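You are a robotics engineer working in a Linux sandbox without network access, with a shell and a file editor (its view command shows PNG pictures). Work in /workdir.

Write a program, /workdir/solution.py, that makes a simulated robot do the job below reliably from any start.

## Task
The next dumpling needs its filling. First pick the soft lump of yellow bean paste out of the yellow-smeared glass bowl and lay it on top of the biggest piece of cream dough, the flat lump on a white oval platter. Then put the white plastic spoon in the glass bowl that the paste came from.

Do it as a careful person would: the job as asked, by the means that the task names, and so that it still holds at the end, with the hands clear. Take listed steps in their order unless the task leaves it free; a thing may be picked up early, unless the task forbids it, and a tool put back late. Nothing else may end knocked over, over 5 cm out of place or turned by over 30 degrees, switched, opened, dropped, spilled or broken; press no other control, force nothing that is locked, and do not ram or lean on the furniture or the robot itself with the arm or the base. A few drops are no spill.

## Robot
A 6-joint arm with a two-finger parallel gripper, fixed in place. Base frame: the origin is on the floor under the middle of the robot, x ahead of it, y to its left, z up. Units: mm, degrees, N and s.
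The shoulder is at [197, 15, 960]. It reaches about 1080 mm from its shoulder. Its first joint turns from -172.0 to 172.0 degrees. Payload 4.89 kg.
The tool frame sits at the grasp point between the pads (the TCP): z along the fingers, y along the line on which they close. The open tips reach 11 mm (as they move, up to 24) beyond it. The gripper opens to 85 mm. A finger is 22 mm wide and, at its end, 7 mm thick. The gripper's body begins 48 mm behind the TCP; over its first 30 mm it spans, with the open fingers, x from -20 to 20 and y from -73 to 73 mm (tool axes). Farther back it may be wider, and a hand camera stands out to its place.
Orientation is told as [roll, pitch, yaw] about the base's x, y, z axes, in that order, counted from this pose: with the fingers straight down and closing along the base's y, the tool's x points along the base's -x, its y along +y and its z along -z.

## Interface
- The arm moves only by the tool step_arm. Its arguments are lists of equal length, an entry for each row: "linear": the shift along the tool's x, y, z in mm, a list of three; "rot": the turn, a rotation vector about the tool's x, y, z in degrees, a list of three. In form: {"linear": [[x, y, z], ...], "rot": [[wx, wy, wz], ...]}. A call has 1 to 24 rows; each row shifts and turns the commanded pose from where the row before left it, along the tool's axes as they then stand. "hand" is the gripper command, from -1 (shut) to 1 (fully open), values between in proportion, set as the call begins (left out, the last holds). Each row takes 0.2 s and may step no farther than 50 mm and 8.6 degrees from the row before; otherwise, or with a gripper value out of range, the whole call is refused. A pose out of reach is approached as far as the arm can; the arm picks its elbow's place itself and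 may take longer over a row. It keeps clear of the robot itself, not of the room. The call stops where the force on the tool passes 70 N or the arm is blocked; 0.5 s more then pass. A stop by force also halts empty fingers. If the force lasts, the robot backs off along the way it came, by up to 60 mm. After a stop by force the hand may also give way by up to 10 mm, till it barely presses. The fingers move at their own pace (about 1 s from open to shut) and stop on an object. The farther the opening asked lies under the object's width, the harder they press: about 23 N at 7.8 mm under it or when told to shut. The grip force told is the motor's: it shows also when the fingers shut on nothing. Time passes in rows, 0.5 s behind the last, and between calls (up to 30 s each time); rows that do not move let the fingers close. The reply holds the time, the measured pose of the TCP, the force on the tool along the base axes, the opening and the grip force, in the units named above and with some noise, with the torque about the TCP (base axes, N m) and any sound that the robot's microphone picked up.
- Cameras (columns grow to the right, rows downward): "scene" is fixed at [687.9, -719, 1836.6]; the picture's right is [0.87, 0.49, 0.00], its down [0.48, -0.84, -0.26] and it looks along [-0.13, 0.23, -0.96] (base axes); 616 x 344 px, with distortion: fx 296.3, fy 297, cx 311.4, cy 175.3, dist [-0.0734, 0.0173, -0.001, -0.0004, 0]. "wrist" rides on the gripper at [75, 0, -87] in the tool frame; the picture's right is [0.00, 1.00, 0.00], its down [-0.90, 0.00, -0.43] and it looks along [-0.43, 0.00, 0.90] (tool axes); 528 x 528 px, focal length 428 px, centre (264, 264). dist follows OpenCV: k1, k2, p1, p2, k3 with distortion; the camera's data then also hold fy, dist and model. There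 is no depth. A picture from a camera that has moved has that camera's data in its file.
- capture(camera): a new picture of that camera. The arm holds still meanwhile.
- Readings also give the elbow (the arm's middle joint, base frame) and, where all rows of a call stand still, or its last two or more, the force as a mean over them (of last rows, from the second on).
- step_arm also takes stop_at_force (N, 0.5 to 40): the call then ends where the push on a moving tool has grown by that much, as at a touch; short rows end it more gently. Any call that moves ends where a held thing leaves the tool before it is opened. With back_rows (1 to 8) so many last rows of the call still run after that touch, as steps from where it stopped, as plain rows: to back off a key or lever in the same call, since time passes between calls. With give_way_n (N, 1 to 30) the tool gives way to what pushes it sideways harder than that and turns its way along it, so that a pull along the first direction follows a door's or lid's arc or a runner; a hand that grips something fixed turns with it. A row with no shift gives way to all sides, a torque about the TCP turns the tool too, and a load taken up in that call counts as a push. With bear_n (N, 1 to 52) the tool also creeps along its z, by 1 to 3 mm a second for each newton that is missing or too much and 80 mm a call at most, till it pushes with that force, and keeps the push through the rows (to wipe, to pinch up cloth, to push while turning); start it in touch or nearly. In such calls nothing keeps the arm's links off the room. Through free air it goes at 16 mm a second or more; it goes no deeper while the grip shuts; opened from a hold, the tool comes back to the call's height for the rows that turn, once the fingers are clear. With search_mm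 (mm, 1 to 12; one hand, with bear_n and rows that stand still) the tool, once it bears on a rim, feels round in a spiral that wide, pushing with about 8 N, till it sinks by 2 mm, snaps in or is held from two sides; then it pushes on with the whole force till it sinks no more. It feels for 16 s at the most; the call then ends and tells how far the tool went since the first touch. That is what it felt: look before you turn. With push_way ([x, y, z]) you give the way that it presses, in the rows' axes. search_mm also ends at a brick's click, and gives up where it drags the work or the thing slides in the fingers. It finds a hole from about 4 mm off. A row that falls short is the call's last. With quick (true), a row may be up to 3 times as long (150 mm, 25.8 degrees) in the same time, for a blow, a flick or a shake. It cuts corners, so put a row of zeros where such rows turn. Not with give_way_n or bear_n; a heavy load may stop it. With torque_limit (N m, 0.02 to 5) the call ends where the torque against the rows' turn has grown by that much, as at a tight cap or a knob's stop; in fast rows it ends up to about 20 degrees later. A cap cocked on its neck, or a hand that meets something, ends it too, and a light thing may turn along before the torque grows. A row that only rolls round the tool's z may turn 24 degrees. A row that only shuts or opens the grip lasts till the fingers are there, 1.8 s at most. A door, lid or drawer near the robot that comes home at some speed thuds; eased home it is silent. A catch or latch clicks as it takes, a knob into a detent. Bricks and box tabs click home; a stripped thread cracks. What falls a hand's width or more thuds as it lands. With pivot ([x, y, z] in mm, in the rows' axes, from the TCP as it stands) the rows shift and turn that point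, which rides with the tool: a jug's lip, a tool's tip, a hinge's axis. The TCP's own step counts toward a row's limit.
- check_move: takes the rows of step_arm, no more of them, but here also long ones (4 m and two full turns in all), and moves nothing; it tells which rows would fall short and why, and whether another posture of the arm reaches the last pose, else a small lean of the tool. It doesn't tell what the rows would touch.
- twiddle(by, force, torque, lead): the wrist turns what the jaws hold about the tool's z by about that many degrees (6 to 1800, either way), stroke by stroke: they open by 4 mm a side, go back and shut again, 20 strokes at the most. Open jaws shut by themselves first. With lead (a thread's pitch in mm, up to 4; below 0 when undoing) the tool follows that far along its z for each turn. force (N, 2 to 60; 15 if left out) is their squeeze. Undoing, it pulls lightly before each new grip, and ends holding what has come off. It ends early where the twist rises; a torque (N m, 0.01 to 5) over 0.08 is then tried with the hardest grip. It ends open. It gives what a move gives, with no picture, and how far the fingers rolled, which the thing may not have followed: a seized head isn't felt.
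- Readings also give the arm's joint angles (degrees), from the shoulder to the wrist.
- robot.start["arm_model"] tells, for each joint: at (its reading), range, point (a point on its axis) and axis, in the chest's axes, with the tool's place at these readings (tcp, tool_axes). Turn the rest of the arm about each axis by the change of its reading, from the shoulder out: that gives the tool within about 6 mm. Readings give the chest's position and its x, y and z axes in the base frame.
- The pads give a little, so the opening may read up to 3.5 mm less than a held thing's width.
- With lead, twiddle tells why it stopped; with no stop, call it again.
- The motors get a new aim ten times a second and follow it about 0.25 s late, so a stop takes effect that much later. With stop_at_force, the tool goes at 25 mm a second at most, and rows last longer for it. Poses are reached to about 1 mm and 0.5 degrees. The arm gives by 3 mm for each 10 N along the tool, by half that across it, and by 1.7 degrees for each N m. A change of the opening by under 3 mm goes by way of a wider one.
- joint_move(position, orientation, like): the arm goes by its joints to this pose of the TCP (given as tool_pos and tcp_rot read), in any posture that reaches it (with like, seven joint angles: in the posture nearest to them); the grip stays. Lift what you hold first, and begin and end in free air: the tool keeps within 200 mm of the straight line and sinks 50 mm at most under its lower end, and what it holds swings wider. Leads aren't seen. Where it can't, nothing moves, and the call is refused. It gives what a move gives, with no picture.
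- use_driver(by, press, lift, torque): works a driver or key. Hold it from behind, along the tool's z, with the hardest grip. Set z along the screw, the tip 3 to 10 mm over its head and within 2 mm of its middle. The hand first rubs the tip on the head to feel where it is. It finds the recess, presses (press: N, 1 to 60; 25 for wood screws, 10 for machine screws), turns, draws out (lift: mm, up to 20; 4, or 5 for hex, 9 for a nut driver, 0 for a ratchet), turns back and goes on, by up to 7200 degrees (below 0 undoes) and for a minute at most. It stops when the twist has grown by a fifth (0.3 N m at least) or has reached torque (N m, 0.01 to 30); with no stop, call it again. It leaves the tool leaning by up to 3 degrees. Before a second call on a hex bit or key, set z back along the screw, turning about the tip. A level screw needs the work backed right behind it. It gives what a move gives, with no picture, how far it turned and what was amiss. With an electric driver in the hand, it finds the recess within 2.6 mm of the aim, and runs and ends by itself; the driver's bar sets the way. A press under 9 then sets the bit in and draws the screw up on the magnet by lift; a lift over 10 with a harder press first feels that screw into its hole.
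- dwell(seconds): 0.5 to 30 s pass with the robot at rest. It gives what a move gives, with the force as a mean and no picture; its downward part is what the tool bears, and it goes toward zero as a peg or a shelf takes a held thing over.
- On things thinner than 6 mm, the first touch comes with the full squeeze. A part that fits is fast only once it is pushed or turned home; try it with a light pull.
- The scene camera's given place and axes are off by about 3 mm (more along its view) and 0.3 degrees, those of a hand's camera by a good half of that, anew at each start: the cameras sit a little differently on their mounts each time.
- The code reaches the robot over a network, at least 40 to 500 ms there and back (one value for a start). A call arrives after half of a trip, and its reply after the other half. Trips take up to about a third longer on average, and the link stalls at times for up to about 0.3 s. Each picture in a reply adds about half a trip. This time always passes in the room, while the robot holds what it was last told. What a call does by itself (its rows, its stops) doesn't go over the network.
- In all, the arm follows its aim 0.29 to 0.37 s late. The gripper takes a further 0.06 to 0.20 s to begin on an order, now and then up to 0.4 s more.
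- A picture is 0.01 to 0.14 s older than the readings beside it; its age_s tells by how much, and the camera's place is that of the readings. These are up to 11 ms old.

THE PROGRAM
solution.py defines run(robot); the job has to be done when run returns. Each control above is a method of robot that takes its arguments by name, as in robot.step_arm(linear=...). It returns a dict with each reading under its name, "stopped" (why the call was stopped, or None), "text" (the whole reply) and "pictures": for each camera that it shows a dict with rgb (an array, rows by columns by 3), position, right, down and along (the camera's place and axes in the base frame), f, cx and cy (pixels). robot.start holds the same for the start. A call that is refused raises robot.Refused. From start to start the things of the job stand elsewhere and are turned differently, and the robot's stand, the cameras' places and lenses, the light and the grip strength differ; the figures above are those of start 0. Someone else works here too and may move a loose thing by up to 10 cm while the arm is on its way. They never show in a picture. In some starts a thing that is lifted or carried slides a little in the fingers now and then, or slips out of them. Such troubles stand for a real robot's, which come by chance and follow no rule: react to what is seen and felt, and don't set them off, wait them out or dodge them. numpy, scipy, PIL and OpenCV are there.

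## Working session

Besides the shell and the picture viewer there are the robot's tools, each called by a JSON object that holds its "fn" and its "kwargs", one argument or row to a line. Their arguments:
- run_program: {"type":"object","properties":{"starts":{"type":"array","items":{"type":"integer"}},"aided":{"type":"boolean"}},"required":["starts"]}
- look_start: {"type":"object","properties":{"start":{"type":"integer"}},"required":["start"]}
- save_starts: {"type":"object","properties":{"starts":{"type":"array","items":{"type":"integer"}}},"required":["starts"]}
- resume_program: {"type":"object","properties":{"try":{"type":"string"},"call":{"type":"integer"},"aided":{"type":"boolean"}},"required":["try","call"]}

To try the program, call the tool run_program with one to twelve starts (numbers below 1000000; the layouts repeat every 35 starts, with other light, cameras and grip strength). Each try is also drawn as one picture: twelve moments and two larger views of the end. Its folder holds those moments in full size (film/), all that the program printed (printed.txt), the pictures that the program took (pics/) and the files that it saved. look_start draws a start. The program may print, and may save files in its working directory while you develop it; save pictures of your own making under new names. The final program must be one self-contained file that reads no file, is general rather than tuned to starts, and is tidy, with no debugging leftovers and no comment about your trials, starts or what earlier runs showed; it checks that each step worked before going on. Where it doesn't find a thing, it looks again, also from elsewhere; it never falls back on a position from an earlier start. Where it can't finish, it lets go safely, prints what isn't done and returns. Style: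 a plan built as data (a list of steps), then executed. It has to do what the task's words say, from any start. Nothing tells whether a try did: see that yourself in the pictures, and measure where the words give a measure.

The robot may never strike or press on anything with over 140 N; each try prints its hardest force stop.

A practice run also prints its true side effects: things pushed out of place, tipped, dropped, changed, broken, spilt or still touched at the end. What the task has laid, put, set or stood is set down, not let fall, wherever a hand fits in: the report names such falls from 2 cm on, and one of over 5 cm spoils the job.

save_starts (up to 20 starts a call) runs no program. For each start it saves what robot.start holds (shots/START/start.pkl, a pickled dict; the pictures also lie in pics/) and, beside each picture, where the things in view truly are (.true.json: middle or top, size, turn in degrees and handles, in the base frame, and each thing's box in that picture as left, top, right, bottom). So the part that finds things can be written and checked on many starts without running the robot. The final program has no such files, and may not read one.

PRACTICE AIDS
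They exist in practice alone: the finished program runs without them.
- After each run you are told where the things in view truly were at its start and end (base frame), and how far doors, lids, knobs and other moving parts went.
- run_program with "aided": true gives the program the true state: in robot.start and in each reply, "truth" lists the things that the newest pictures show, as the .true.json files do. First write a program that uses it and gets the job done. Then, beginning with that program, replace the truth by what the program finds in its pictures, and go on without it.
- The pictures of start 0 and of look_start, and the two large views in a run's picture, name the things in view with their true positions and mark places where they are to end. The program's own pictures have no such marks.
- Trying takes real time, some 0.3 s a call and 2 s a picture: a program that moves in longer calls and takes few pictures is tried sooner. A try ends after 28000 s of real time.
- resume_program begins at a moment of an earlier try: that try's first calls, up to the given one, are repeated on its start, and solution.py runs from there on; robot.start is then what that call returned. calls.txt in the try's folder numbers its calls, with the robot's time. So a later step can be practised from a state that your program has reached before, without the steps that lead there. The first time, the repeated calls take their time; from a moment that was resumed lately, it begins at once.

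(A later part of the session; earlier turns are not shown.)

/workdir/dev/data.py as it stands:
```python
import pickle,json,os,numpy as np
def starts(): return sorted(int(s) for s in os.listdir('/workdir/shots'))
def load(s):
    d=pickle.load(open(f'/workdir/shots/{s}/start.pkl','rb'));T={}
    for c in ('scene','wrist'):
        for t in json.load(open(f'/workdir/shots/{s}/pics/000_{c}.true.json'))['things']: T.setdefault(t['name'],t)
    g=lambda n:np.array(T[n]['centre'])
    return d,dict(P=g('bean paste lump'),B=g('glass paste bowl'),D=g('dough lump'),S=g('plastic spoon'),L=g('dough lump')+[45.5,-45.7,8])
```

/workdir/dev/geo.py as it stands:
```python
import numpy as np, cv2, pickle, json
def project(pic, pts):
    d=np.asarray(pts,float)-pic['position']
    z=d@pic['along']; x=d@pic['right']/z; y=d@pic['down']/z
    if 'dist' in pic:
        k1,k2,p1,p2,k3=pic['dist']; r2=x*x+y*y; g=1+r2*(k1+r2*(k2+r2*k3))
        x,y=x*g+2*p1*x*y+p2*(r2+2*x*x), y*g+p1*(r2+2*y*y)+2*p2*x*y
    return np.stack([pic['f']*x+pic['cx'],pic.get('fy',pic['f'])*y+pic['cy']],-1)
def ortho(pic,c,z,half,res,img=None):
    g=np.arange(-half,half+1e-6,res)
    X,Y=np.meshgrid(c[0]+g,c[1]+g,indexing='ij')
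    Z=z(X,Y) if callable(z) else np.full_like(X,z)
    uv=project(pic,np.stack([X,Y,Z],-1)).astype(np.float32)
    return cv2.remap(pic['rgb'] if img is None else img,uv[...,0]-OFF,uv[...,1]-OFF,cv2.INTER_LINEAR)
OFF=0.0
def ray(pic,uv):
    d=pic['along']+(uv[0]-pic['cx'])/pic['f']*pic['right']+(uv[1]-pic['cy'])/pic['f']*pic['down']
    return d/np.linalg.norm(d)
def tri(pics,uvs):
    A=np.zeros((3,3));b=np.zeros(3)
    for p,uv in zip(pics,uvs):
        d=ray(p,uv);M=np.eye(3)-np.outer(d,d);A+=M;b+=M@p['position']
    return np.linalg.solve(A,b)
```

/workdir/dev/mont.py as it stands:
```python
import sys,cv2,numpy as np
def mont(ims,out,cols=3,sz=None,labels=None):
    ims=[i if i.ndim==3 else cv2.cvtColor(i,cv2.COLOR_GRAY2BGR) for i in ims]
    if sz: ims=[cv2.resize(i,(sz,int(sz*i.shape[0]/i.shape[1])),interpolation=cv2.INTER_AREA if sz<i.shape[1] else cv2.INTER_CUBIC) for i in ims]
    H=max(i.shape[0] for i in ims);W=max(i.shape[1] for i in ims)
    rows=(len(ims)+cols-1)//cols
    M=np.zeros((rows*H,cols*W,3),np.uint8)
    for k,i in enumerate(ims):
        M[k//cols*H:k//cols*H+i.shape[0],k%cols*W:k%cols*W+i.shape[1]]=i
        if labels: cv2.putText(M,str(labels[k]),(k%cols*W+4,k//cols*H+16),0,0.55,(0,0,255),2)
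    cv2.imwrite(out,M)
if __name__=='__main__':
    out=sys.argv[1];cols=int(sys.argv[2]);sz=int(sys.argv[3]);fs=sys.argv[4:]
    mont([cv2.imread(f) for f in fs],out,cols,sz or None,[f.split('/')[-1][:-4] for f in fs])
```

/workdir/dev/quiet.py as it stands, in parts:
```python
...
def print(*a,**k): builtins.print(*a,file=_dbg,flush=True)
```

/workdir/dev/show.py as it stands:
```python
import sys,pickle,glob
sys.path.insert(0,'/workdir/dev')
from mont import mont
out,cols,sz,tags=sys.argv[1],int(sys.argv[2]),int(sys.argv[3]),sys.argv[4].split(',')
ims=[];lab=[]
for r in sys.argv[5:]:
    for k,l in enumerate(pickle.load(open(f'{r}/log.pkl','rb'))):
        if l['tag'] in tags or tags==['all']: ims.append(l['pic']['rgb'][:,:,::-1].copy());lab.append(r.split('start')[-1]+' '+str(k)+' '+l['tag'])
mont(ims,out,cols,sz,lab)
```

View /workdir/pics/a.png

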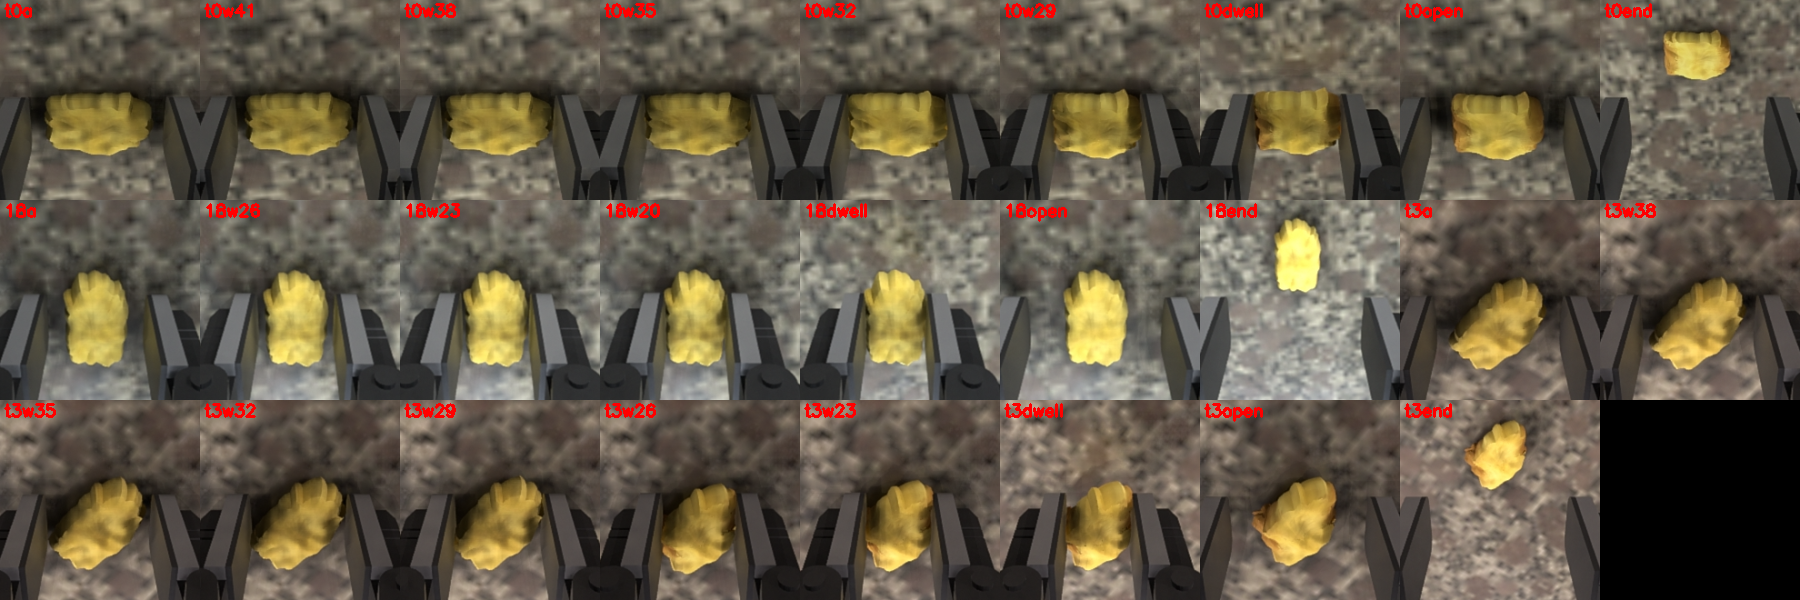

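```bash
cd /workdir && python3 - <<'E'
import sys,numpy as np,cv2,glob
sys.path.insert(0,'/workdir/dev')
from geo import *; from data import *; from mont import mont
np.set_printoptions(precision=2,suppress=True,linewidth=200)
def at(p,X,r=0):
    u,v=np.round(project(p,X)).astype(int)
    return np.median(p['rgb'][max(v-r,0):v+r+1,max(u-r,0):u+r+1].reshape(-1,3).astype(float),0)
def f(c,g): return [np.log(c[0]/c[1])-np.log(g[0]/g[1]),np.log(c[2]/c[1])-np.log(g[2]/g[1]),np.log(c[1]/g[1])]
S={k:[] for k in('granite','lump','smear','platter','dough','floor')}
for s in starts():
    d,T=load(s);p=d['pictures']['scene']
    g=ortho(p,T['P'],800,150,3).reshape(-1,3).astype(float); 
    g=np.median(g,0); S['granite'].append([np.log(g[0]/g[1]),np.log(g[2]/g[1]),g[1]])
    o=cv2.GaussianBlur(ortho(p,T['P'],808,18,2).astype(np.float32),(0,0),1).reshape(-1,3); S['lump'].append(f(o[np.argmax(o[:,1]/o[:,2])],g))
    o=cv2.GaussianBlur(ortho(p,T['B'],840,66,2).astype(np.float32),(0,0),1).reshape(-1,3); S['smear'].append(f(o[np.argmax(o[:,1]/o[:,2])],g))
    S['platter'].append(f(at(p,T['D']+[-10,-55,-5],1),g)); S['dough'].append(f(at(p,T['D']+[-3,0,5],2),g)); S['floor'].append(f(at(p,T['D']+[-60,140,0],2),g))
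for k,v in S.items(): print(k,np.nanpercentile(v,[0,5,50,95,100],axis=0).T.tolist().__repr__()[:0],*np.nanpercentile(v,[0,5,50,95,100],axis=0).T)
for r in sorted(glob.glob('runs/011*')):
    L={l['tag']:l for l in pickle.load(open(r+'/log.pkl','rb'))}
    c=lambda l,n:np.array(l['truth'][n]['centre'])
    l=L['P1'];g=np.median(l['pic']['rgb'][20:300].reshape(-1,3).astype(float),0)
    l2=L['S1'];p=l2['pic'];S_=c(l2,'plastic spoon');D=c(l2,'dough lump');w=at(p,S_+[-30,-35,-18],4)
    print(r[-7:],g,'lump',at(l['pic'],c(l,'bean paste lump')+[0,0,5],4),'white',w,'dough',np.array(f(at(p,D+[0,0,5],8),w)),'head',np.array(f(at(p,S_+[-40,-4,-12],6),w)),'handle',np.array(f(at(p,S_+[30,3,9],2),w)),'w/g',np.array(f(w,g)))
ims=[]
for s in (0,45,7,16):
    d,T=load(s);p=d['pictures']['scene']; o=ortho(p,T['B'],864,130,1.0)
    ims.append(cv2.warpPolar(o[:,:,::-1],(130,360),(130,130),130,cv2.WARP_POLAR_LINEAR+cv2.INTER_LINEAR))
for r in sorted(glob.glob('runs/011*'))[:5]:
    L={l['tag']:l for l in pickle.load(open(r+'/log.pkl','rb'))}
    for t in('B1','B6'):
        l=L[t];o=ortho(l['pic'],np.array(l['truth']['glass paste bowl']['centre']),864,130,1.0)
        ims.append(cv2.warpPolar(o[:,:,::-1],(130,360),(130,130),130,cv2.WARP_POLAR_LINEAR+cv2.INTER_LINEAR))
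for i in ims: i[:8,84]=(0,0,255); i[-8:,84]=(0,0,255)
mont(ims,'pics/a.png',14)
E
python3 dev/show.py pics/b.png 6 310 D1,D3,Dlaid,S1,Sheld,B1,B3,B5,B6 runs/011_start{45,2}; grep -h CHANGE runs/011*/printed.txt | grep -vE "paste lump|spoon" | head
```

```text
granite  [-0.05 -0.01  0.06  0.11  0.15] [-0.2  -0.17 -0.1  -0.05 -0.02] [ 54.   81.4  94.  111.3 120. ]
lump  [0.07 0.07 0.09 0.1  0.11] [-0.81 -0.75 -0.71 -0.67 -0.63] [-0.19  0.51  0.59  0.66  0.67]
smear  [-0.02 -0.01  0.02  0.04  0.06] [-0.61 -0.56 -0.45 -0.37 -0.34] [0.2  0.31 0.52 0.68 0.79]
platter  [-0.1  -0.09 -0.08 -0.07 -0.06] [0.15 0.16 0.17 0.19 0.2 ] [0.56 0.6  0.67 0.73 0.77]
dough  [-0.03 -0.02 -0.01  0.01  0.02] [0.05 0.06 0.07 0.09 0.09] [0.49 0.53 0.61 0.67 0.74]
floor  [0.   0.03 0.05 0.07 0.22] [-0.12 -0.11 -0.09 -0.07  0.07] [-0.87  0.16  0.33  0.5   0.55]
start12 [109. 110. 103.] lump [200. 176.  79.] white [163. 174. 191.] dough [ 0.08 -0.1  -0.11] head [ 0.06 -0.05 -0.08] handle [ 0.05 -0.06  0.06] w/g [-0.06  0.16  0.46]
start16 [101.  91.  77.] lump [211. 174.  70.] white [174. 173. 175.] dough [ 0.2  -0.93 -0.12] head [ 0.05 -0.06 -0.05] handle [ 0.05 -0.06  0.07] w/g [-0.1   0.18  0.64]
_start2 [103.  98.  87.] lump [211. 182.  77.] white [184. 192. 203.] dough [ 0.21 -0.92 -0.21] head [ 0.05 -0.06 -0.06] handle [ 0.05 -0.06  0.03] w/g [-0.09  0.17  0.67]
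start20 [93. 86. 74.] lump [174. 147.  60.] white [176. 178. 183.] dough [ 0.08 -0.11 -0.08] head [ 0.06 -0.05 -0.06] handle [ 0.05 -0.06  0.03] w/g [-0.09  0.18  0.73]
start45 [124. 122. 115.] lump [209. 179.  81.] white [189. 196. 216.] dough [ 0.21 -0.84 -0.22] head [ 0.05 -0.05 -0.01] handle [ 0.05 -0.06  0.11] w/g [-0.05  0.16  0.47]
start49 [130. 124. 107.] lump [225. 191.  82.] white [192. 194. 202.] dough [ 0.07 -0.1  -0.12] head [ 0.05 -0.06 -0.07] handle [ 0.05 -0.05  0.07] w/g [-0.06  0.19  0.45]
```

View /workdir/pics/a.png

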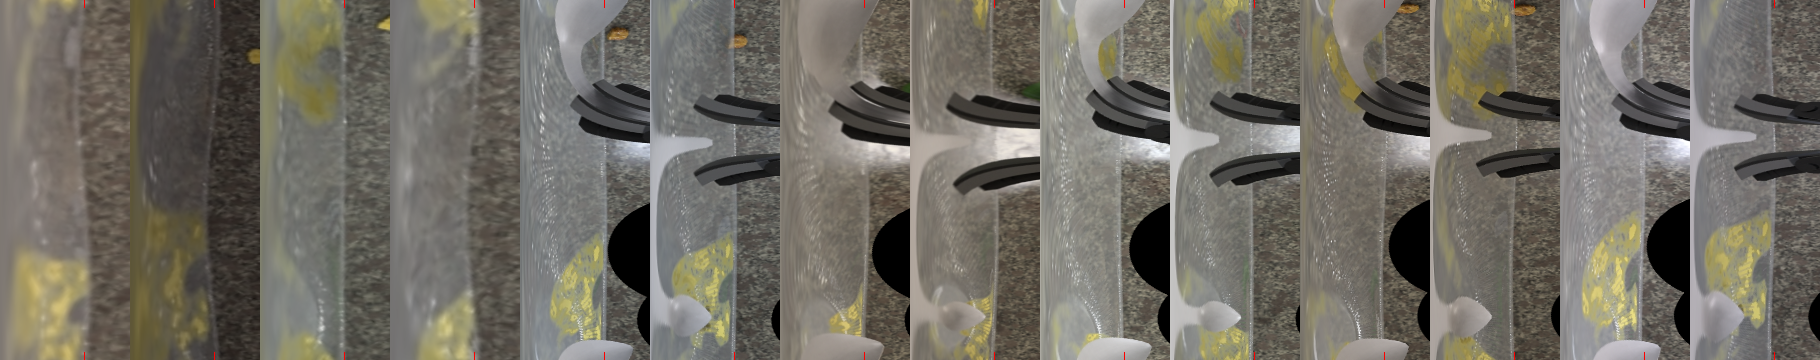

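View /workdir/pics/b.png

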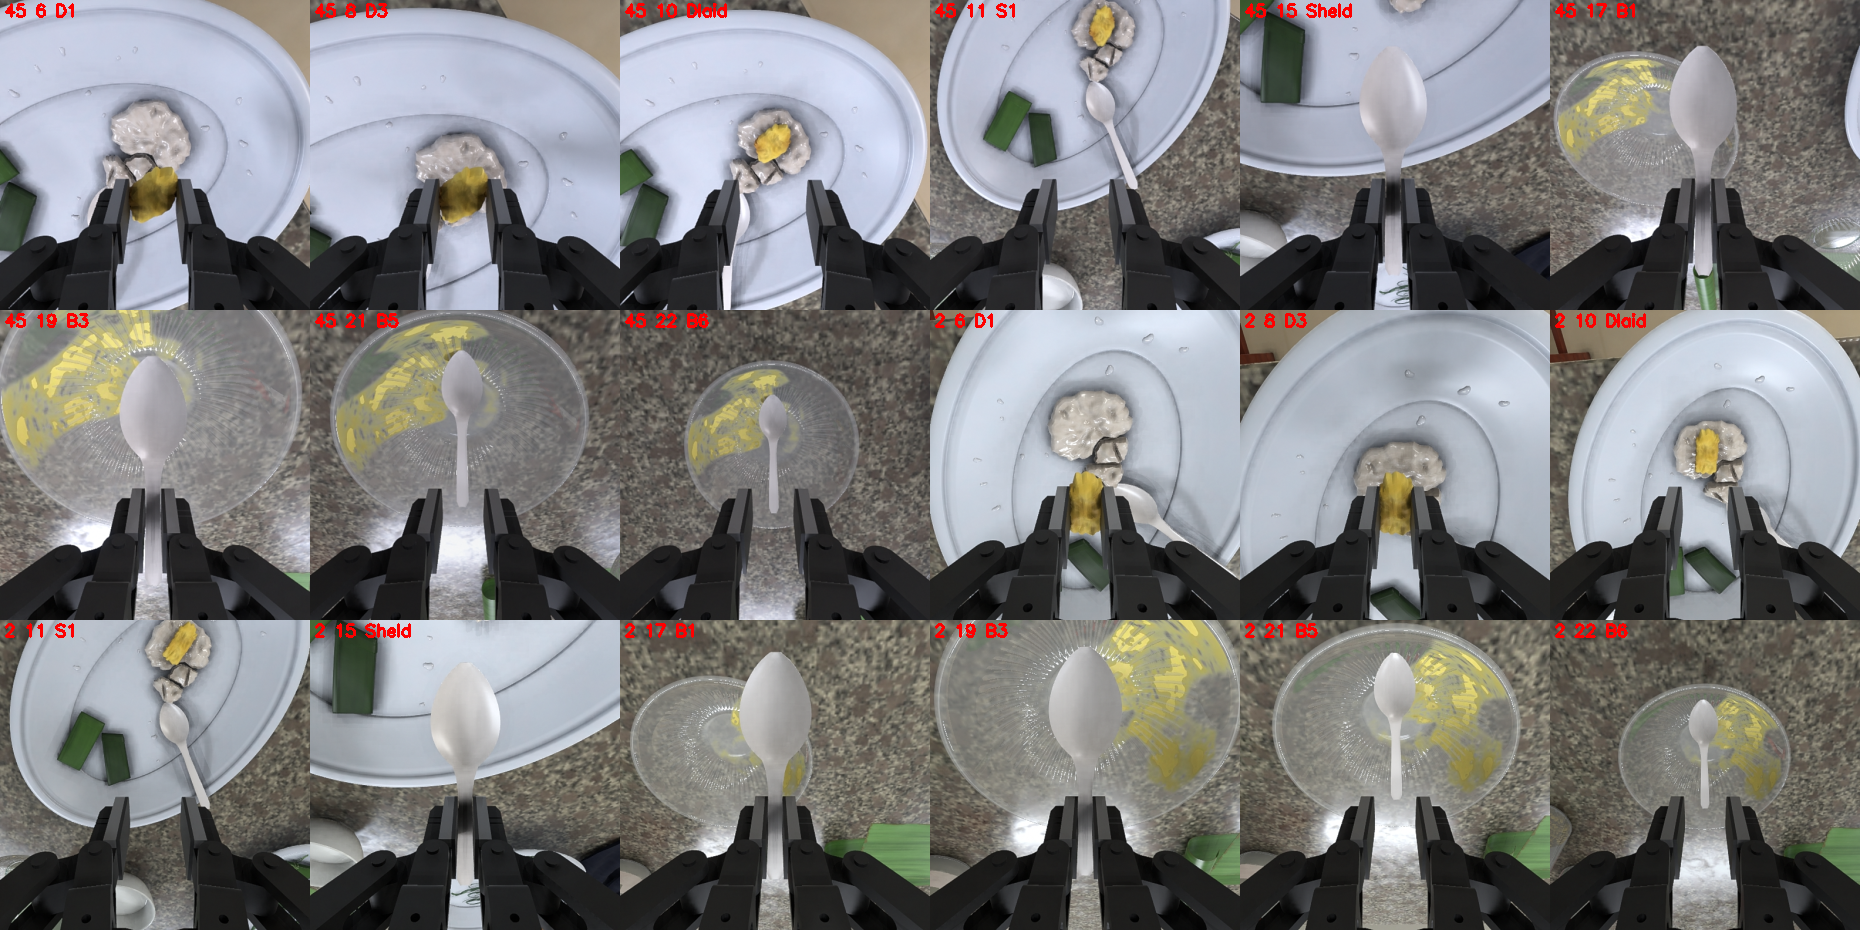

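```bash
cd /workdir && cat > dev/p1_geometry.py <<'E'
"""Lay the bean paste on the big piece of dough, then put the spoon in the paste bowl.

The fixed camera gives rough places, the hand camera fine ones just before each
grip and release, and every last approach is guarded by touch. Units: mm, degrees.
"""
from collections import namedtuple
from itertools import product

import cv2
import numpy as np
from scipy.spatial import cKDTree
from scipy.spatial.transform import Rotation

# Sizes of the things; heights count from the counter, whose own height is measured.
USUAL_COUNTER = 800.0
LUMP_MIDDLE = 5.5
DOUGH_MIDDLE, DOUGH_TOP = 12.0, 17.0
PLATTER_HEIGHT, PLATTER_AREA = 36.0, 63000.0
BOWL_RADIUS, BOWL_HEIGHT = 84.5, 64.0
BOWL_INSIDE = np.array([(0, 4.5), (29, 4.5), (38, 7.5), (48, 12), (57, 18.5), (65, 29),
                        (71.5, 40.5), (82, 64)])                        # radius, height
SPOON_SIDE = np.array([(-64.5, 2), (-62, 5.5), (-58, 9.2), (-50, 13.4), (-40, 15), (-31, 13.7),
                       (-23, 9.7), (-17, 5.2), (-9, 4.1), (9, 4.1), (30, 4.9), (55, 5.6),
                       (64.5, 4.2)])                                    # along, half width
SPOON_KEEL = np.array([(-64.5, -3), (-52, -8), (-40, -10), (-25, -7), (0, -2), (64.5, -2)])

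UP = np.array([0.0, 0.0, 1.0])
CAMERA_AT = np.array([75.0, 0.0, -87.0])
CAMERA_TILT = 25.4

Pose = namedtuple("Pose", "at heading tilt")
Lump = namedtuple("Lump", "at outline")
Spoon = namedtuple("Spoon", "at heading tilt")


class Setback(Exception):
    """A step did not work out; the plan goes on from the step named, if one is."""

    def __init__(self, reason, resume=None):
        super().__init__(reason)
        self.resume = resume


# ---------------------------------------------------------------- geometry

def wrap(angle):
    return (angle + 180.0) % 360.0 - 180.0


def direction(heading, rise=0.0):
    """Unit vectors for compass headings and angles of rise."""
    h, r = np.broadcast_arrays(np.radians(heading), np.radians(rise))
    return np.stack([np.cos(h) * np.cos(r), np.sin(h) * np.cos(r), np.sin(r)], -1)


def heading_of(vector):
    return np.degrees(np.arctan2(vector[1], vector[0]))


def apart(a, b):
    """Horizontal distance."""
    return float(np.hypot(a[0] - b[0], a[1] - b[1]))


def at_height(point, z):
    return np.array([point[0], point[1], z], float)


def axes_of(heading, tilt):
    """Tool axes as columns: fingers down, then swung by tilt toward the heading."""
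    return np.stack([-direction(heading, tilt), direction(heading + 90),
                     direction(heading, tilt - 90)], -1)


def to_world(pose, points):
    return pose.at + np.asarray(points, float) @ axes_of(pose.heading, pose.tilt).T


def to_tool(pose, points):
    return (points - pose.at) @ axes_of(pose.heading, pose.tilt)


def shifted(pose, by):
    return pose._replace(at=pose.at + by)


def backed(pose, distance):
    """The pose drawn back along the fingers."""
    return pose._replace(at=to_world(pose, [0, 0, -distance]))


def tip_reach(opening):
    """How far the fingertips stand beyond the TCP; they swing on links."""
    return 0.945 * np.sqrt(57.15 ** 2 - (opening / 2 - 4.9) ** 2) - 29.6


def tips_height(pose, opening):
    return to_world(pose, [[x, 0, tip_reach(opening)] for x in (-11, 11)])[:, 2].min()


def finger_points(opening):
    """Points of the finger on the tool's +y side, with its linkage."""
    inner, tip, knuckle = opening / 2, tip_reach(opening), 58 + 0.18 * opening
    back = np.array([(11, inner + 7.5, tip), (11, inner + 8, tip - 14), (13, inner + 14, tip - 32),
                     (19, inner + 24, tip - 46), (19, knuckle, -62), (19, knuckle, -74)])
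    levels = np.concatenate([np.linspace(a, b, 4) for a, b in zip(back, back[1:])])
    return np.array([(side * x, across, z) for x, y, z in levels for side in (-1, 0, 1)
                     for across in np.linspace(inner, y, 3)])


def hand_points(opening):
    """Points of the whole hand in the tool frame: fingers, body, side box and camera."""
    finger = finger_points(opening)
    body = [39 * direction(a) + [0, 0, z] for a in range(0, 360, 15) for z in range(-150, -59, 10)]
    boxes = [list(product(*np.linspace(low, high, 5).T)) for low, high in
             (((-56, -21, -118), (-30, 21, -74)), ((60, -15, -116), (91, 15, -80)))]
    return np.concatenate([finger, finger * [1, -1, 1], body, *boxes])


def spoon_points(spoon, local):
    """Places (along, across, up) of the spoon in the base frame; poses may be arrays."""
    axes = np.stack([direction(spoon.heading, spoon.tilt), direction(spoon.heading + 90),
                     direction(spoon.heading, spoon.tilt + 90)], -2)
    return np.asarray(spoon.at)[..., None, :] + np.asarray(local, float) @ axes


def spoon_outline(count):
    """Points round the spoon and their outward normals, in its own axes."""
    along, half = SPOON_SIDE.T
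    side = np.stack([along, half, np.interp(along, [-40, -17], [-2, 0])], 1)
    loop = np.concatenate([side, side[::-1] * [1, -1, 1], side[:1]])
    steps = np.linalg.norm(np.diff(loop, axis=0), axis=1)
    run = np.concatenate([[0], np.cumsum(steps)])
    marks = (np.arange(count) * run[-1] / count - steps[-1] / 2) % run[-1]
    points = np.stack([np.interp(marks, run, column) for column in loop.T], 1)
    tangents = np.roll(points, -1, 0) - np.roll(points, 1, 0)
    normals = np.cross(UP, tangents)
    return points, normals / np.linalg.norm(normals, axis=1, keepdims=True)


def crossing(eyes, points):
    """Where two lines of sight meet, and by how much they miss each other."""
    rays = [(p - e) / np.linalg.norm(p - e) for e, p in zip(eyes, points)]
    s, t = np.linalg.lstsq(np.stack([rays[0], -rays[1]], 1), eyes[1] - eyes[0], rcond=None)[0]
    a, b = eyes[0] + s * rays[0], eyes[1] + t * rays[1]
    return (a + b) / 2, float(np.linalg.norm(a - b))


E
cat > dev/p2_vision.py <<'E'
# ---------------------------------------------------------------- seeing

def blur(image, sigma):
    return cv2.GaussianBlur(image, (0, 0), sigma) if sigma > 0.3 else image


def disc(radius):
    size = 2 * max(1, round(radius)) + 1
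    return cv2.getStructuringElement(cv2.MORPH_ELLIPSE, (size, size))


def opened(mask, radius):
    return cv2.morphologyEx(mask.astype(np.uint8), cv2.MORPH_OPEN, disc(radius))


def outlines(mask):
    return cv2.findContours(mask.astype(np.uint8), cv2.RETR_EXTERNAL, cv2.CHAIN_APPROX_NONE)[0]


def filled(shape, contour):
    return cv2.drawContours(np.zeros(shape, np.uint8), [contour], 0, 1, -1) > 0


def stone_colour(rgb):
    """Mean colour of the speckled counter, against which all colours are judged."""
    rgb = rgb.astype(np.float32) + 4
    grey, smooth = np.log(rgb[..., 1]), blur(rgb, 3)
    speckle = cv2.medianBlur(np.abs(blur(grey, 0.7) - blur(grey, 3)), 5)
    speckle = cv2.erode(blur(speckle, 2), disc(4))
    plain = (smooth.min(2) > 0.65 * smooth.max(2)) & (smooth[..., 1] > 0.6 * np.median(rgb))
    stone = smooth[plain & (speckle >= np.percentile(speckle[plain], 75))]
    return np.median(stone / stone[:, 1:2], 0)


def channels(rgb):
    """Log brightness, and red and blue relative to green."""
    logs = np.log(np.maximum(rgb, 1))
    return logs[..., 1], logs[..., 0] - logs[..., 1], logs[..., 2] - logs[..., 1]


class View:
    """One picture with its camera, balanced so that the counter is grey."""

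    def __init__(self, picture, stone):
        self.picture = picture
        self.eye = np.array(picture["position"], float)
        self.axes = np.array([picture[k] for k in ("right", "down", "along")], float).T
        raw = picture["rgb"]
        rgb = (raw.astype(np.float32) + 4) / stone.astype(np.float32)
        burnt_yellow = (raw[..., 0] > 245) & (raw[..., 2] < 180)
        rgb[..., 0] = np.where(burnt_yellow, np.maximum(rgb[..., 0], 1.1 * rgb[..., 1]), rgb[..., 0])
        self.rgb = rgb
        self.clear = np.ones(raw.shape[:2], np.float32)

    def project(self, points):
        local = (np.asarray(points, float) - self.eye) @ self.axes
        depth = np.maximum(local[..., 2], 1.0)
        x, y = (np.clip(local[..., k] / depth, -1.6, 1.6) for k in (0, 1))
        k1, k2, p1, p2, k3 = self.picture.get("dist", np.zeros(5))
        r2 = x * x + y * y
        gain = 1 + r2 * (k1 + r2 * (k2 + r2 * k3))
        x, y = (x * gain + 2 * p1 * x * y + p2 * (r2 + 2 * x * x),
                y * gain + 2 * p2 * x * y + p1 * (r2 + 2 * y * y))
        f = self.picture["f"]
        return np.stack([f * x + self.picture["cx"] - 0.5,
                         self.picture.get("fy", f) * y + self.picture["cy"] - 0.5],
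                        -1).astype(np.float32)

    def hide(self, points, margin=3):
        """Leave out the part of the picture that these points cover."""
        hull = cv2.convexHull(np.round(self.project(points)).astype(np.int32))
        self.clear[cv2.dilate(filled(self.clear.shape, hull).astype(np.uint8), disc(margin)) > 0] = 0

    def pixel_size(self, point):
        return np.linalg.norm(point - self.eye) / self.picture["f"]

    def sample(self, points, image):
        """Values of the image at a table of points, and which of them are in sight."""
        where = self.project(points)
        return (cv2.remap(image, where, None, cv2.INTER_LINEAR, borderMode=cv2.BORDER_REPLICATE),
                cv2.remap(self.clear, where, None, cv2.INTER_LINEAR) > 0.99)


class Chart:
    """A square of a level plane, as the view shows it, seen from straight above."""

    def __init__(self, view, centre, half, cell):
        self.cell = cell
        self.corner = np.array(centre, float) - [half, half, 0]
        count = int(2 * half / cell) + 1
        points = self.place(np.stack(np.meshgrid(np.arange(count), np.arange(count)), -1))
        image = blur(view.rgb, 0.4 * cell / view.pixel_size(np.array(centre, float)))
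        self.rgb, self.seen = view.sample(points, image)

    def place(self, cells):
        cells = np.asarray(cells, float)
        return self.corner + np.insert(cells * self.cell, 2, 0, axis=-1)

    def colours(self, smoothing=0.0):
        return channels(blur(self.rgb, smoothing / self.cell))


def cell_for(view, point, finest):
    return float(np.clip(0.5 * view.pixel_size(point), finest, 2.0))


def find_lump(view, near, radius, allowed=lambda point: True):
    """The compact, deep yellow lump; the smear in the bowl is paler, greener and ragged."""
    chart = Chart(view, near, radius + 25, cell_for(view, near, 0.5))
    _, red, blue = chart.colours(0.7)
    best, best_rank = None, 0.0
    for least_red in (-0.03, 0.035, 0.07):
        yellow = chart.seen & (blue < -0.42) & (red > least_red) & (red < 0.6)
        for contour in outlines(opened(yellow, 2.5 / chart.cell)):
            area = (cv2.contourArea(contour) + len(contour) / 2) * chart.cell ** 2
            if not 220 < area < 1100:
                continue
            short, long = sorted(np.add(cv2.minAreaRect(contour)[1], 1) * chart.cell)
            inside = filled(yellow.shape, contour)
            depth, warmth = -np.percentile(blue[inside], 25), np.median(red[inside])
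            at = chart.place(np.argwhere(inside).mean(0)[::-1])
            if (short < 11 or long > 50 or area < 0.6 * short * long or depth < 0.52
                    or warmth < 0.055 or apart(at, near) > radius or not allowed(at)):
                continue
            around = (cv2.dilate(inside.astype(np.uint8), disc(10 / chart.cell)) > 0) & ~inside
            alone = 1 - np.mean(blue[around] < -0.35)
            rank = (min(depth, 0.75) + 4 * min(warmth, 0.11) + 0.5 * alone
                    + 0.3 * min(area / 500, 1) - 0.2 * apart(at, near) / radius)
            if rank > best_rank + 0.03:
                best, best_rank = Lump(at, chart.place(contour[:, 0])), rank
    return best


def find_bowl(view, near, radius, allowed=lambda point: True):
    """Middle of the rim of the glass bowl that has yellow in it; near is at rim height."""
    chart = Chart(view, near, radius + BOWL_RADIUS + 10, cell_for(view, near, 1.0))
    light = chart.colours(max(0.9, 0.3 * view.pixel_size(near)))[0]
    _, red, blue = chart.colours(2.0)
    seen = cv2.erode(chart.seen.astype(np.uint8), disc(3)).astype(np.float32)
    slope = np.stack(np.gradient(light, chart.cell)[::-1])
    slope *= seen / (np.hypot(*slope) + 0.02)
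    span = int(BOWL_RADIUS / chart.cell) + 3
    offsets = np.stack(np.meshgrid(*[np.arange(-span, span + 1) * chart.cell] * 2))
    distance = np.maximum(np.hypot(*offsets), 1e-6)
    ring = np.clip(1 - np.abs(distance - BOWL_RADIUS - 0.5) / (1.5 * chart.cell), 0, 1)
    ring, inside = ring / ring.sum(), (distance < BOWL_RADIUS) / np.sum(distance < BOWL_RADIUS)

    def gather(image, kernel):
        return cv2.filter2D(image.astype(np.float32), -1, kernel, borderType=cv2.BORDER_CONSTANT)

    votes = -sum(gather(s, ring * o / distance) for s, o in zip(slope, offsets))
    score = votes / np.sqrt(np.maximum(gather(seen, ring), 0.45))
    score[gather(seen * (blue < -0.2) * (red > -0.05) * (red < 0.12), inside) < 0.04] = 0
    row, column = np.unravel_index(np.argmax(score), score.shape)
    at = chart.place([column, row])
    return at if score[row, column] > 0.27 and apart(at, near) <= radius and allowed(at) else None


def white_patches(chart):
    """Convex outlines of the large bluish-white surfaces, each with its own mask."""
    light, red, blue = chart.colours(1.5)
    white = chart.seen & (red - blue < -0.17) & (red - blue > -0.42) & (red > -0.17)
    if not white.any():
        return []
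    white &= light > np.percentile(light[white], 70) - 0.45
    white = cv2.morphologyEx(opened(white, 3 / chart.cell), cv2.MORPH_CLOSE, disc(3 / chart.cell))
    return [(cv2.convexHull(c), filled(white.shape, c) & (white > 0)) for c in outlines(white)
            if cv2.contourArea(c) * chart.cell ** 2 > 4000]


def dough_within(chart, hull, white):
    """Middle and inner radius of the widest cream patch on this platter, or None."""
    light, red, blue = (c - np.median(c[white]) for c in chart.colours(0.8))
    inside = cv2.erode(filled(white.shape, hull).astype(np.uint8), disc(4 / chart.cell)) > 0
    cream = inside & chart.seen & (red - blue > 0.075) & (red > 0.02) & (light > -0.55)
    for gap in outlines(inside & ~cream) + cv2.findContours(
            cream.astype(np.uint8), cv2.RETR_LIST, cv2.CHAIN_APPROX_NONE)[0]:
        if cv2.contourArea(gap) * chart.cell ** 2 < 120:
            cream |= filled(cream.shape, gap)
    depth = cv2.distanceTransform(cream.astype(np.uint8), cv2.DIST_L2, 5) * chart.cell
    if not 16 < depth.max() < 33:
        return None
    labels = cv2.connectedComponents((depth > 0.75 * depth.max()).astype(np.uint8))[1]
    core = labels == labels.flat[np.argmax(depth)]
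    return chart.place(np.argwhere(core).mean(0)[::-1]), depth.max()


def find_dough(view, near, radius, allowed=lambda point: True):
    """Middle of the biggest piece of dough on a white platter."""
    chart = Chart(view, near, radius + 110, cell_for(view, near, 0.8))
    found = [dough_within(chart, *patch) for patch in white_patches(chart)]
    found = [f for f in found if f and apart(f[0], near) <= radius and allowed(f[0])]
    return max(found, key=lambda f: f[1])[0] if found else None


def find_platter_rim(view, near):
    """Points round the rim of the platter at this place, if all of it is in sight."""
    chart = Chart(view, near, 330, 2.0)
    for hull, _ in white_patches(chart):
        whole = 0.75 < cv2.contourArea(hull) * chart.cell ** 2 / PLATTER_AREA < 1.25
        if whole and cv2.pointPolygonTest(hull, [330 / chart.cell] * 2, False) > 0:
            return chart.place(outlines(filled(chart.seen.shape, hull))[0][:, 0])
    return None


def spoon_edge(inner, outer):
    """How much a step of colour looks like the spoon's edge: it is whiter than the counter
    and the glass, and warmer than the platter."""
    (light_a, red_a, blue_a), (light_b, red_b, blue_b) = inner, outer
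    whiter = (light_a + blue_a - light_b - blue_b) / 0.16
    warmer = (red_a - blue_a - red_b + blue_b) / 0.08
    tint = np.exp(-((red_a - blue_a + 0.145) / 0.11) ** 4)
    return np.tanh(np.maximum(whiter, np.minimum(warmer, 4 + 2 * whiter))) * tint


def fit_spoon(views, start, spread):
    """Fit the spoon's outline to the views; spread is that of x, y, z, heading and tilt."""
    points, normals = spoon_outline(80)
    random = np.random.default_rng(0)
    first, spread = np.array([*start.at, start.heading, start.tilt]), np.array(spread, float)
    mean, scatter = first, np.diag(spread ** 2)
    for width in (3.0, 2.0, 1.2):
        gaps = [max(width, view.pixel_size(start.at)) for view in views]
        images = [blur(v.rgb, 0.45 * g / v.pixel_size(start.at)) for v, g in zip(views, gaps)]
        for _ in range(6):
            tries = random.multivariate_normal(mean, scatter, 300)
            poses = Spoon(tries[:, :3], tries[:, 3], tries[:, 4])
            scores = []
            for view, image, gap in zip(views, images, gaps):
                inner, seen_in = view.sample(spoon_points(poses, points - gap * normals), image)
                outer, seen_out = view.sample(spoon_points(poses, points + gap * normals), image)
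                seen = seen_in & seen_out
                edge = spoon_edge(channels(inner), channels(outer))
                scores.append((edge * seen).sum(1) / np.maximum(seen.sum(1), 0.6 * len(points)))
            rank = np.mean(scores, 0) - 0.002 * (((tries - first) / spread) ** 2).sum(1)
            best = np.argsort(-rank)[:30]
            mean = tries[best].mean(0)
            scatter = 1.3 * np.cov(tries[best].T) + np.diag((0.02 * spread) ** 2)
    return Spoon(mean[:3], wrap(mean[3]), mean[4]), float(np.min(scores, 0)[best[0]])


def find_spoon(view, near, radius, allowed=lambda point: True):
    """Slide the spoon's outline over the view in all directions and refine the best match."""
    pad = 60
    chart = Chart(view, near, radius + 75, 1.6)
    colours = np.stack(chart.colours(1.3))
    edges = []
    for heading in range(0, 360, 15):
        step = np.round(direction(heading)[:2] * 2.2).astype(int)
        inner, outer = (np.roll(colours, tuple(s * step), (2, 1)) for s in (1, -1))
        edge = np.where(chart.seen, spoon_edge(inner, outer), 0.3).astype(np.float32)
        edges.append(np.pad(edge, pad))
    points, normals = spoon_outline(40)
    size, matches = len(chart.seen), []
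    for heading, tilt in product(range(0, 360, 4), (0.0, 14.0)):
        outline = spoon_points(Spoon(near, heading, tilt), points) - view.eye
        cells = (view.eye + outline * (near[2] - view.eye[2]) / outline[:, 2:] - near) / chart.cell
        cells = np.clip(np.round(cells).astype(int), -pad, pad) + pad
        ways = np.round((heading_of(normals.T) + heading) / 15).astype(int) % len(edges)
        total = sum(edges[w][y:y + size, x:x + size] for (x, y, _), w in zip(cells, ways))
        _, peak, _, cell = cv2.minMaxLoc(total)
        matches.append((peak, Spoon(chart.place(cell), heading, tilt)))
    rough = max(matches, key=lambda match: match[0])[1]
    spoon, score = fit_spoon([view], rough, (4, 4, 8, 3, 6))
    return spoon if score > 0.55 and apart(spoon.at, near) <= radius and allowed(spoon.at) else None


def counter_height(views, near):
    """The level at which the counter's speckles coincide in two views, or None."""
    def likeness(z, cell):
        charts = [Chart(view, at_height(near, z), 110, cell) for view in views]
        both = charts[0].seen & charts[1].seen
        a, b = ((c.colours()[0] - c.colours(4 * cell)[0]).clip(-0.2, 0.2)[both] for c in charts)
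        return float(a @ b / (np.linalg.norm(a) * np.linalg.norm(b) + 1e-9))

    rough = max(near[2] + np.arange(-80.0, 81, 8), key=lambda z: likeness(z, 2.5))
    fine = max(rough + np.arange(-6, 6.1, 0.5), key=lambda z: likeness(z, 1.0))
    return fine if likeness(fine, 1.0) > 0.25 else None


E
cat > dev/ev_scene.py <<'E'
import sys,time; sys.path.insert(0,'/workdir/dev')
exec(open('/workdir/dev/p1_geometry.py').read()+open('/workdir/dev/p2_vision.py').read())
from data import starts,load
np.set_printoptions(precision=1,suppress=True,linewidth=200)
E={k:[] for k in 'PBDLS'};tm={k:0 for k in 'PBDLS'}
ok=lambda p:np.hypot(p[0]-60,p[1])<1120
for s in starts():
    d,T=load(s);p=d['pictures']['scene'];v=View(p,stone_colour(p['rgb']))
    c=v.eye+v.axes[:,2]*(800-v.eye[2])/v.axes[2,2]
    for k,fn in (('P',lambda:find_lump(v,at_height(c,805.5),800,ok)),('B',lambda:find_bowl(v,at_height(c,864),800,ok)),('D',lambda:find_dough(v,at_height(c,812),800,ok)),('L',lambda:find_platter_rim(v,at_height(T['D'],836))),('S',lambda:find_spoon(v,at_height(T['D'],820),250))):
        if k not in sys.argv[1]: continue
        t=time.time();r=fn();tm[k]+=time.time()-t
        if r is None: print(s,k,'none');continue
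        at=r.at if hasattr(r,'at') else r.mean(0) if k=='L' else r
        e=apart(at,T[k]);E[k].append(e)
        if e>15: print(s,k,'off',at,T[k])
for k in E:
    if E[k]: print(k,len(E[k]),np.percentile(E[k],[50,90,100]),'time',round(tm[k]/len(starts()),2))
E
python3 dev/ev_scene.py PBDLS 2>&1 | tail -40
```

```text
Still running in the background as job /tmp/bash_jobs.1000/84332aacd94b (pid 2597).
```

```bash
cat /tmp/bash_jobs.1000/84332aacd94b/rc 2>/dev/null; cat /tmp/bash_jobs.1000/84332aacd94b/stdout | tail -50; cat /tmp/bash_jobs.1000/84332aacd94b/stderr | tail; ps aux | grep ev_scene | head
```

```text
agent     2637  0.0  0.0   4320  2652 ?        S    18:14   0:00 grep ev_scene
```

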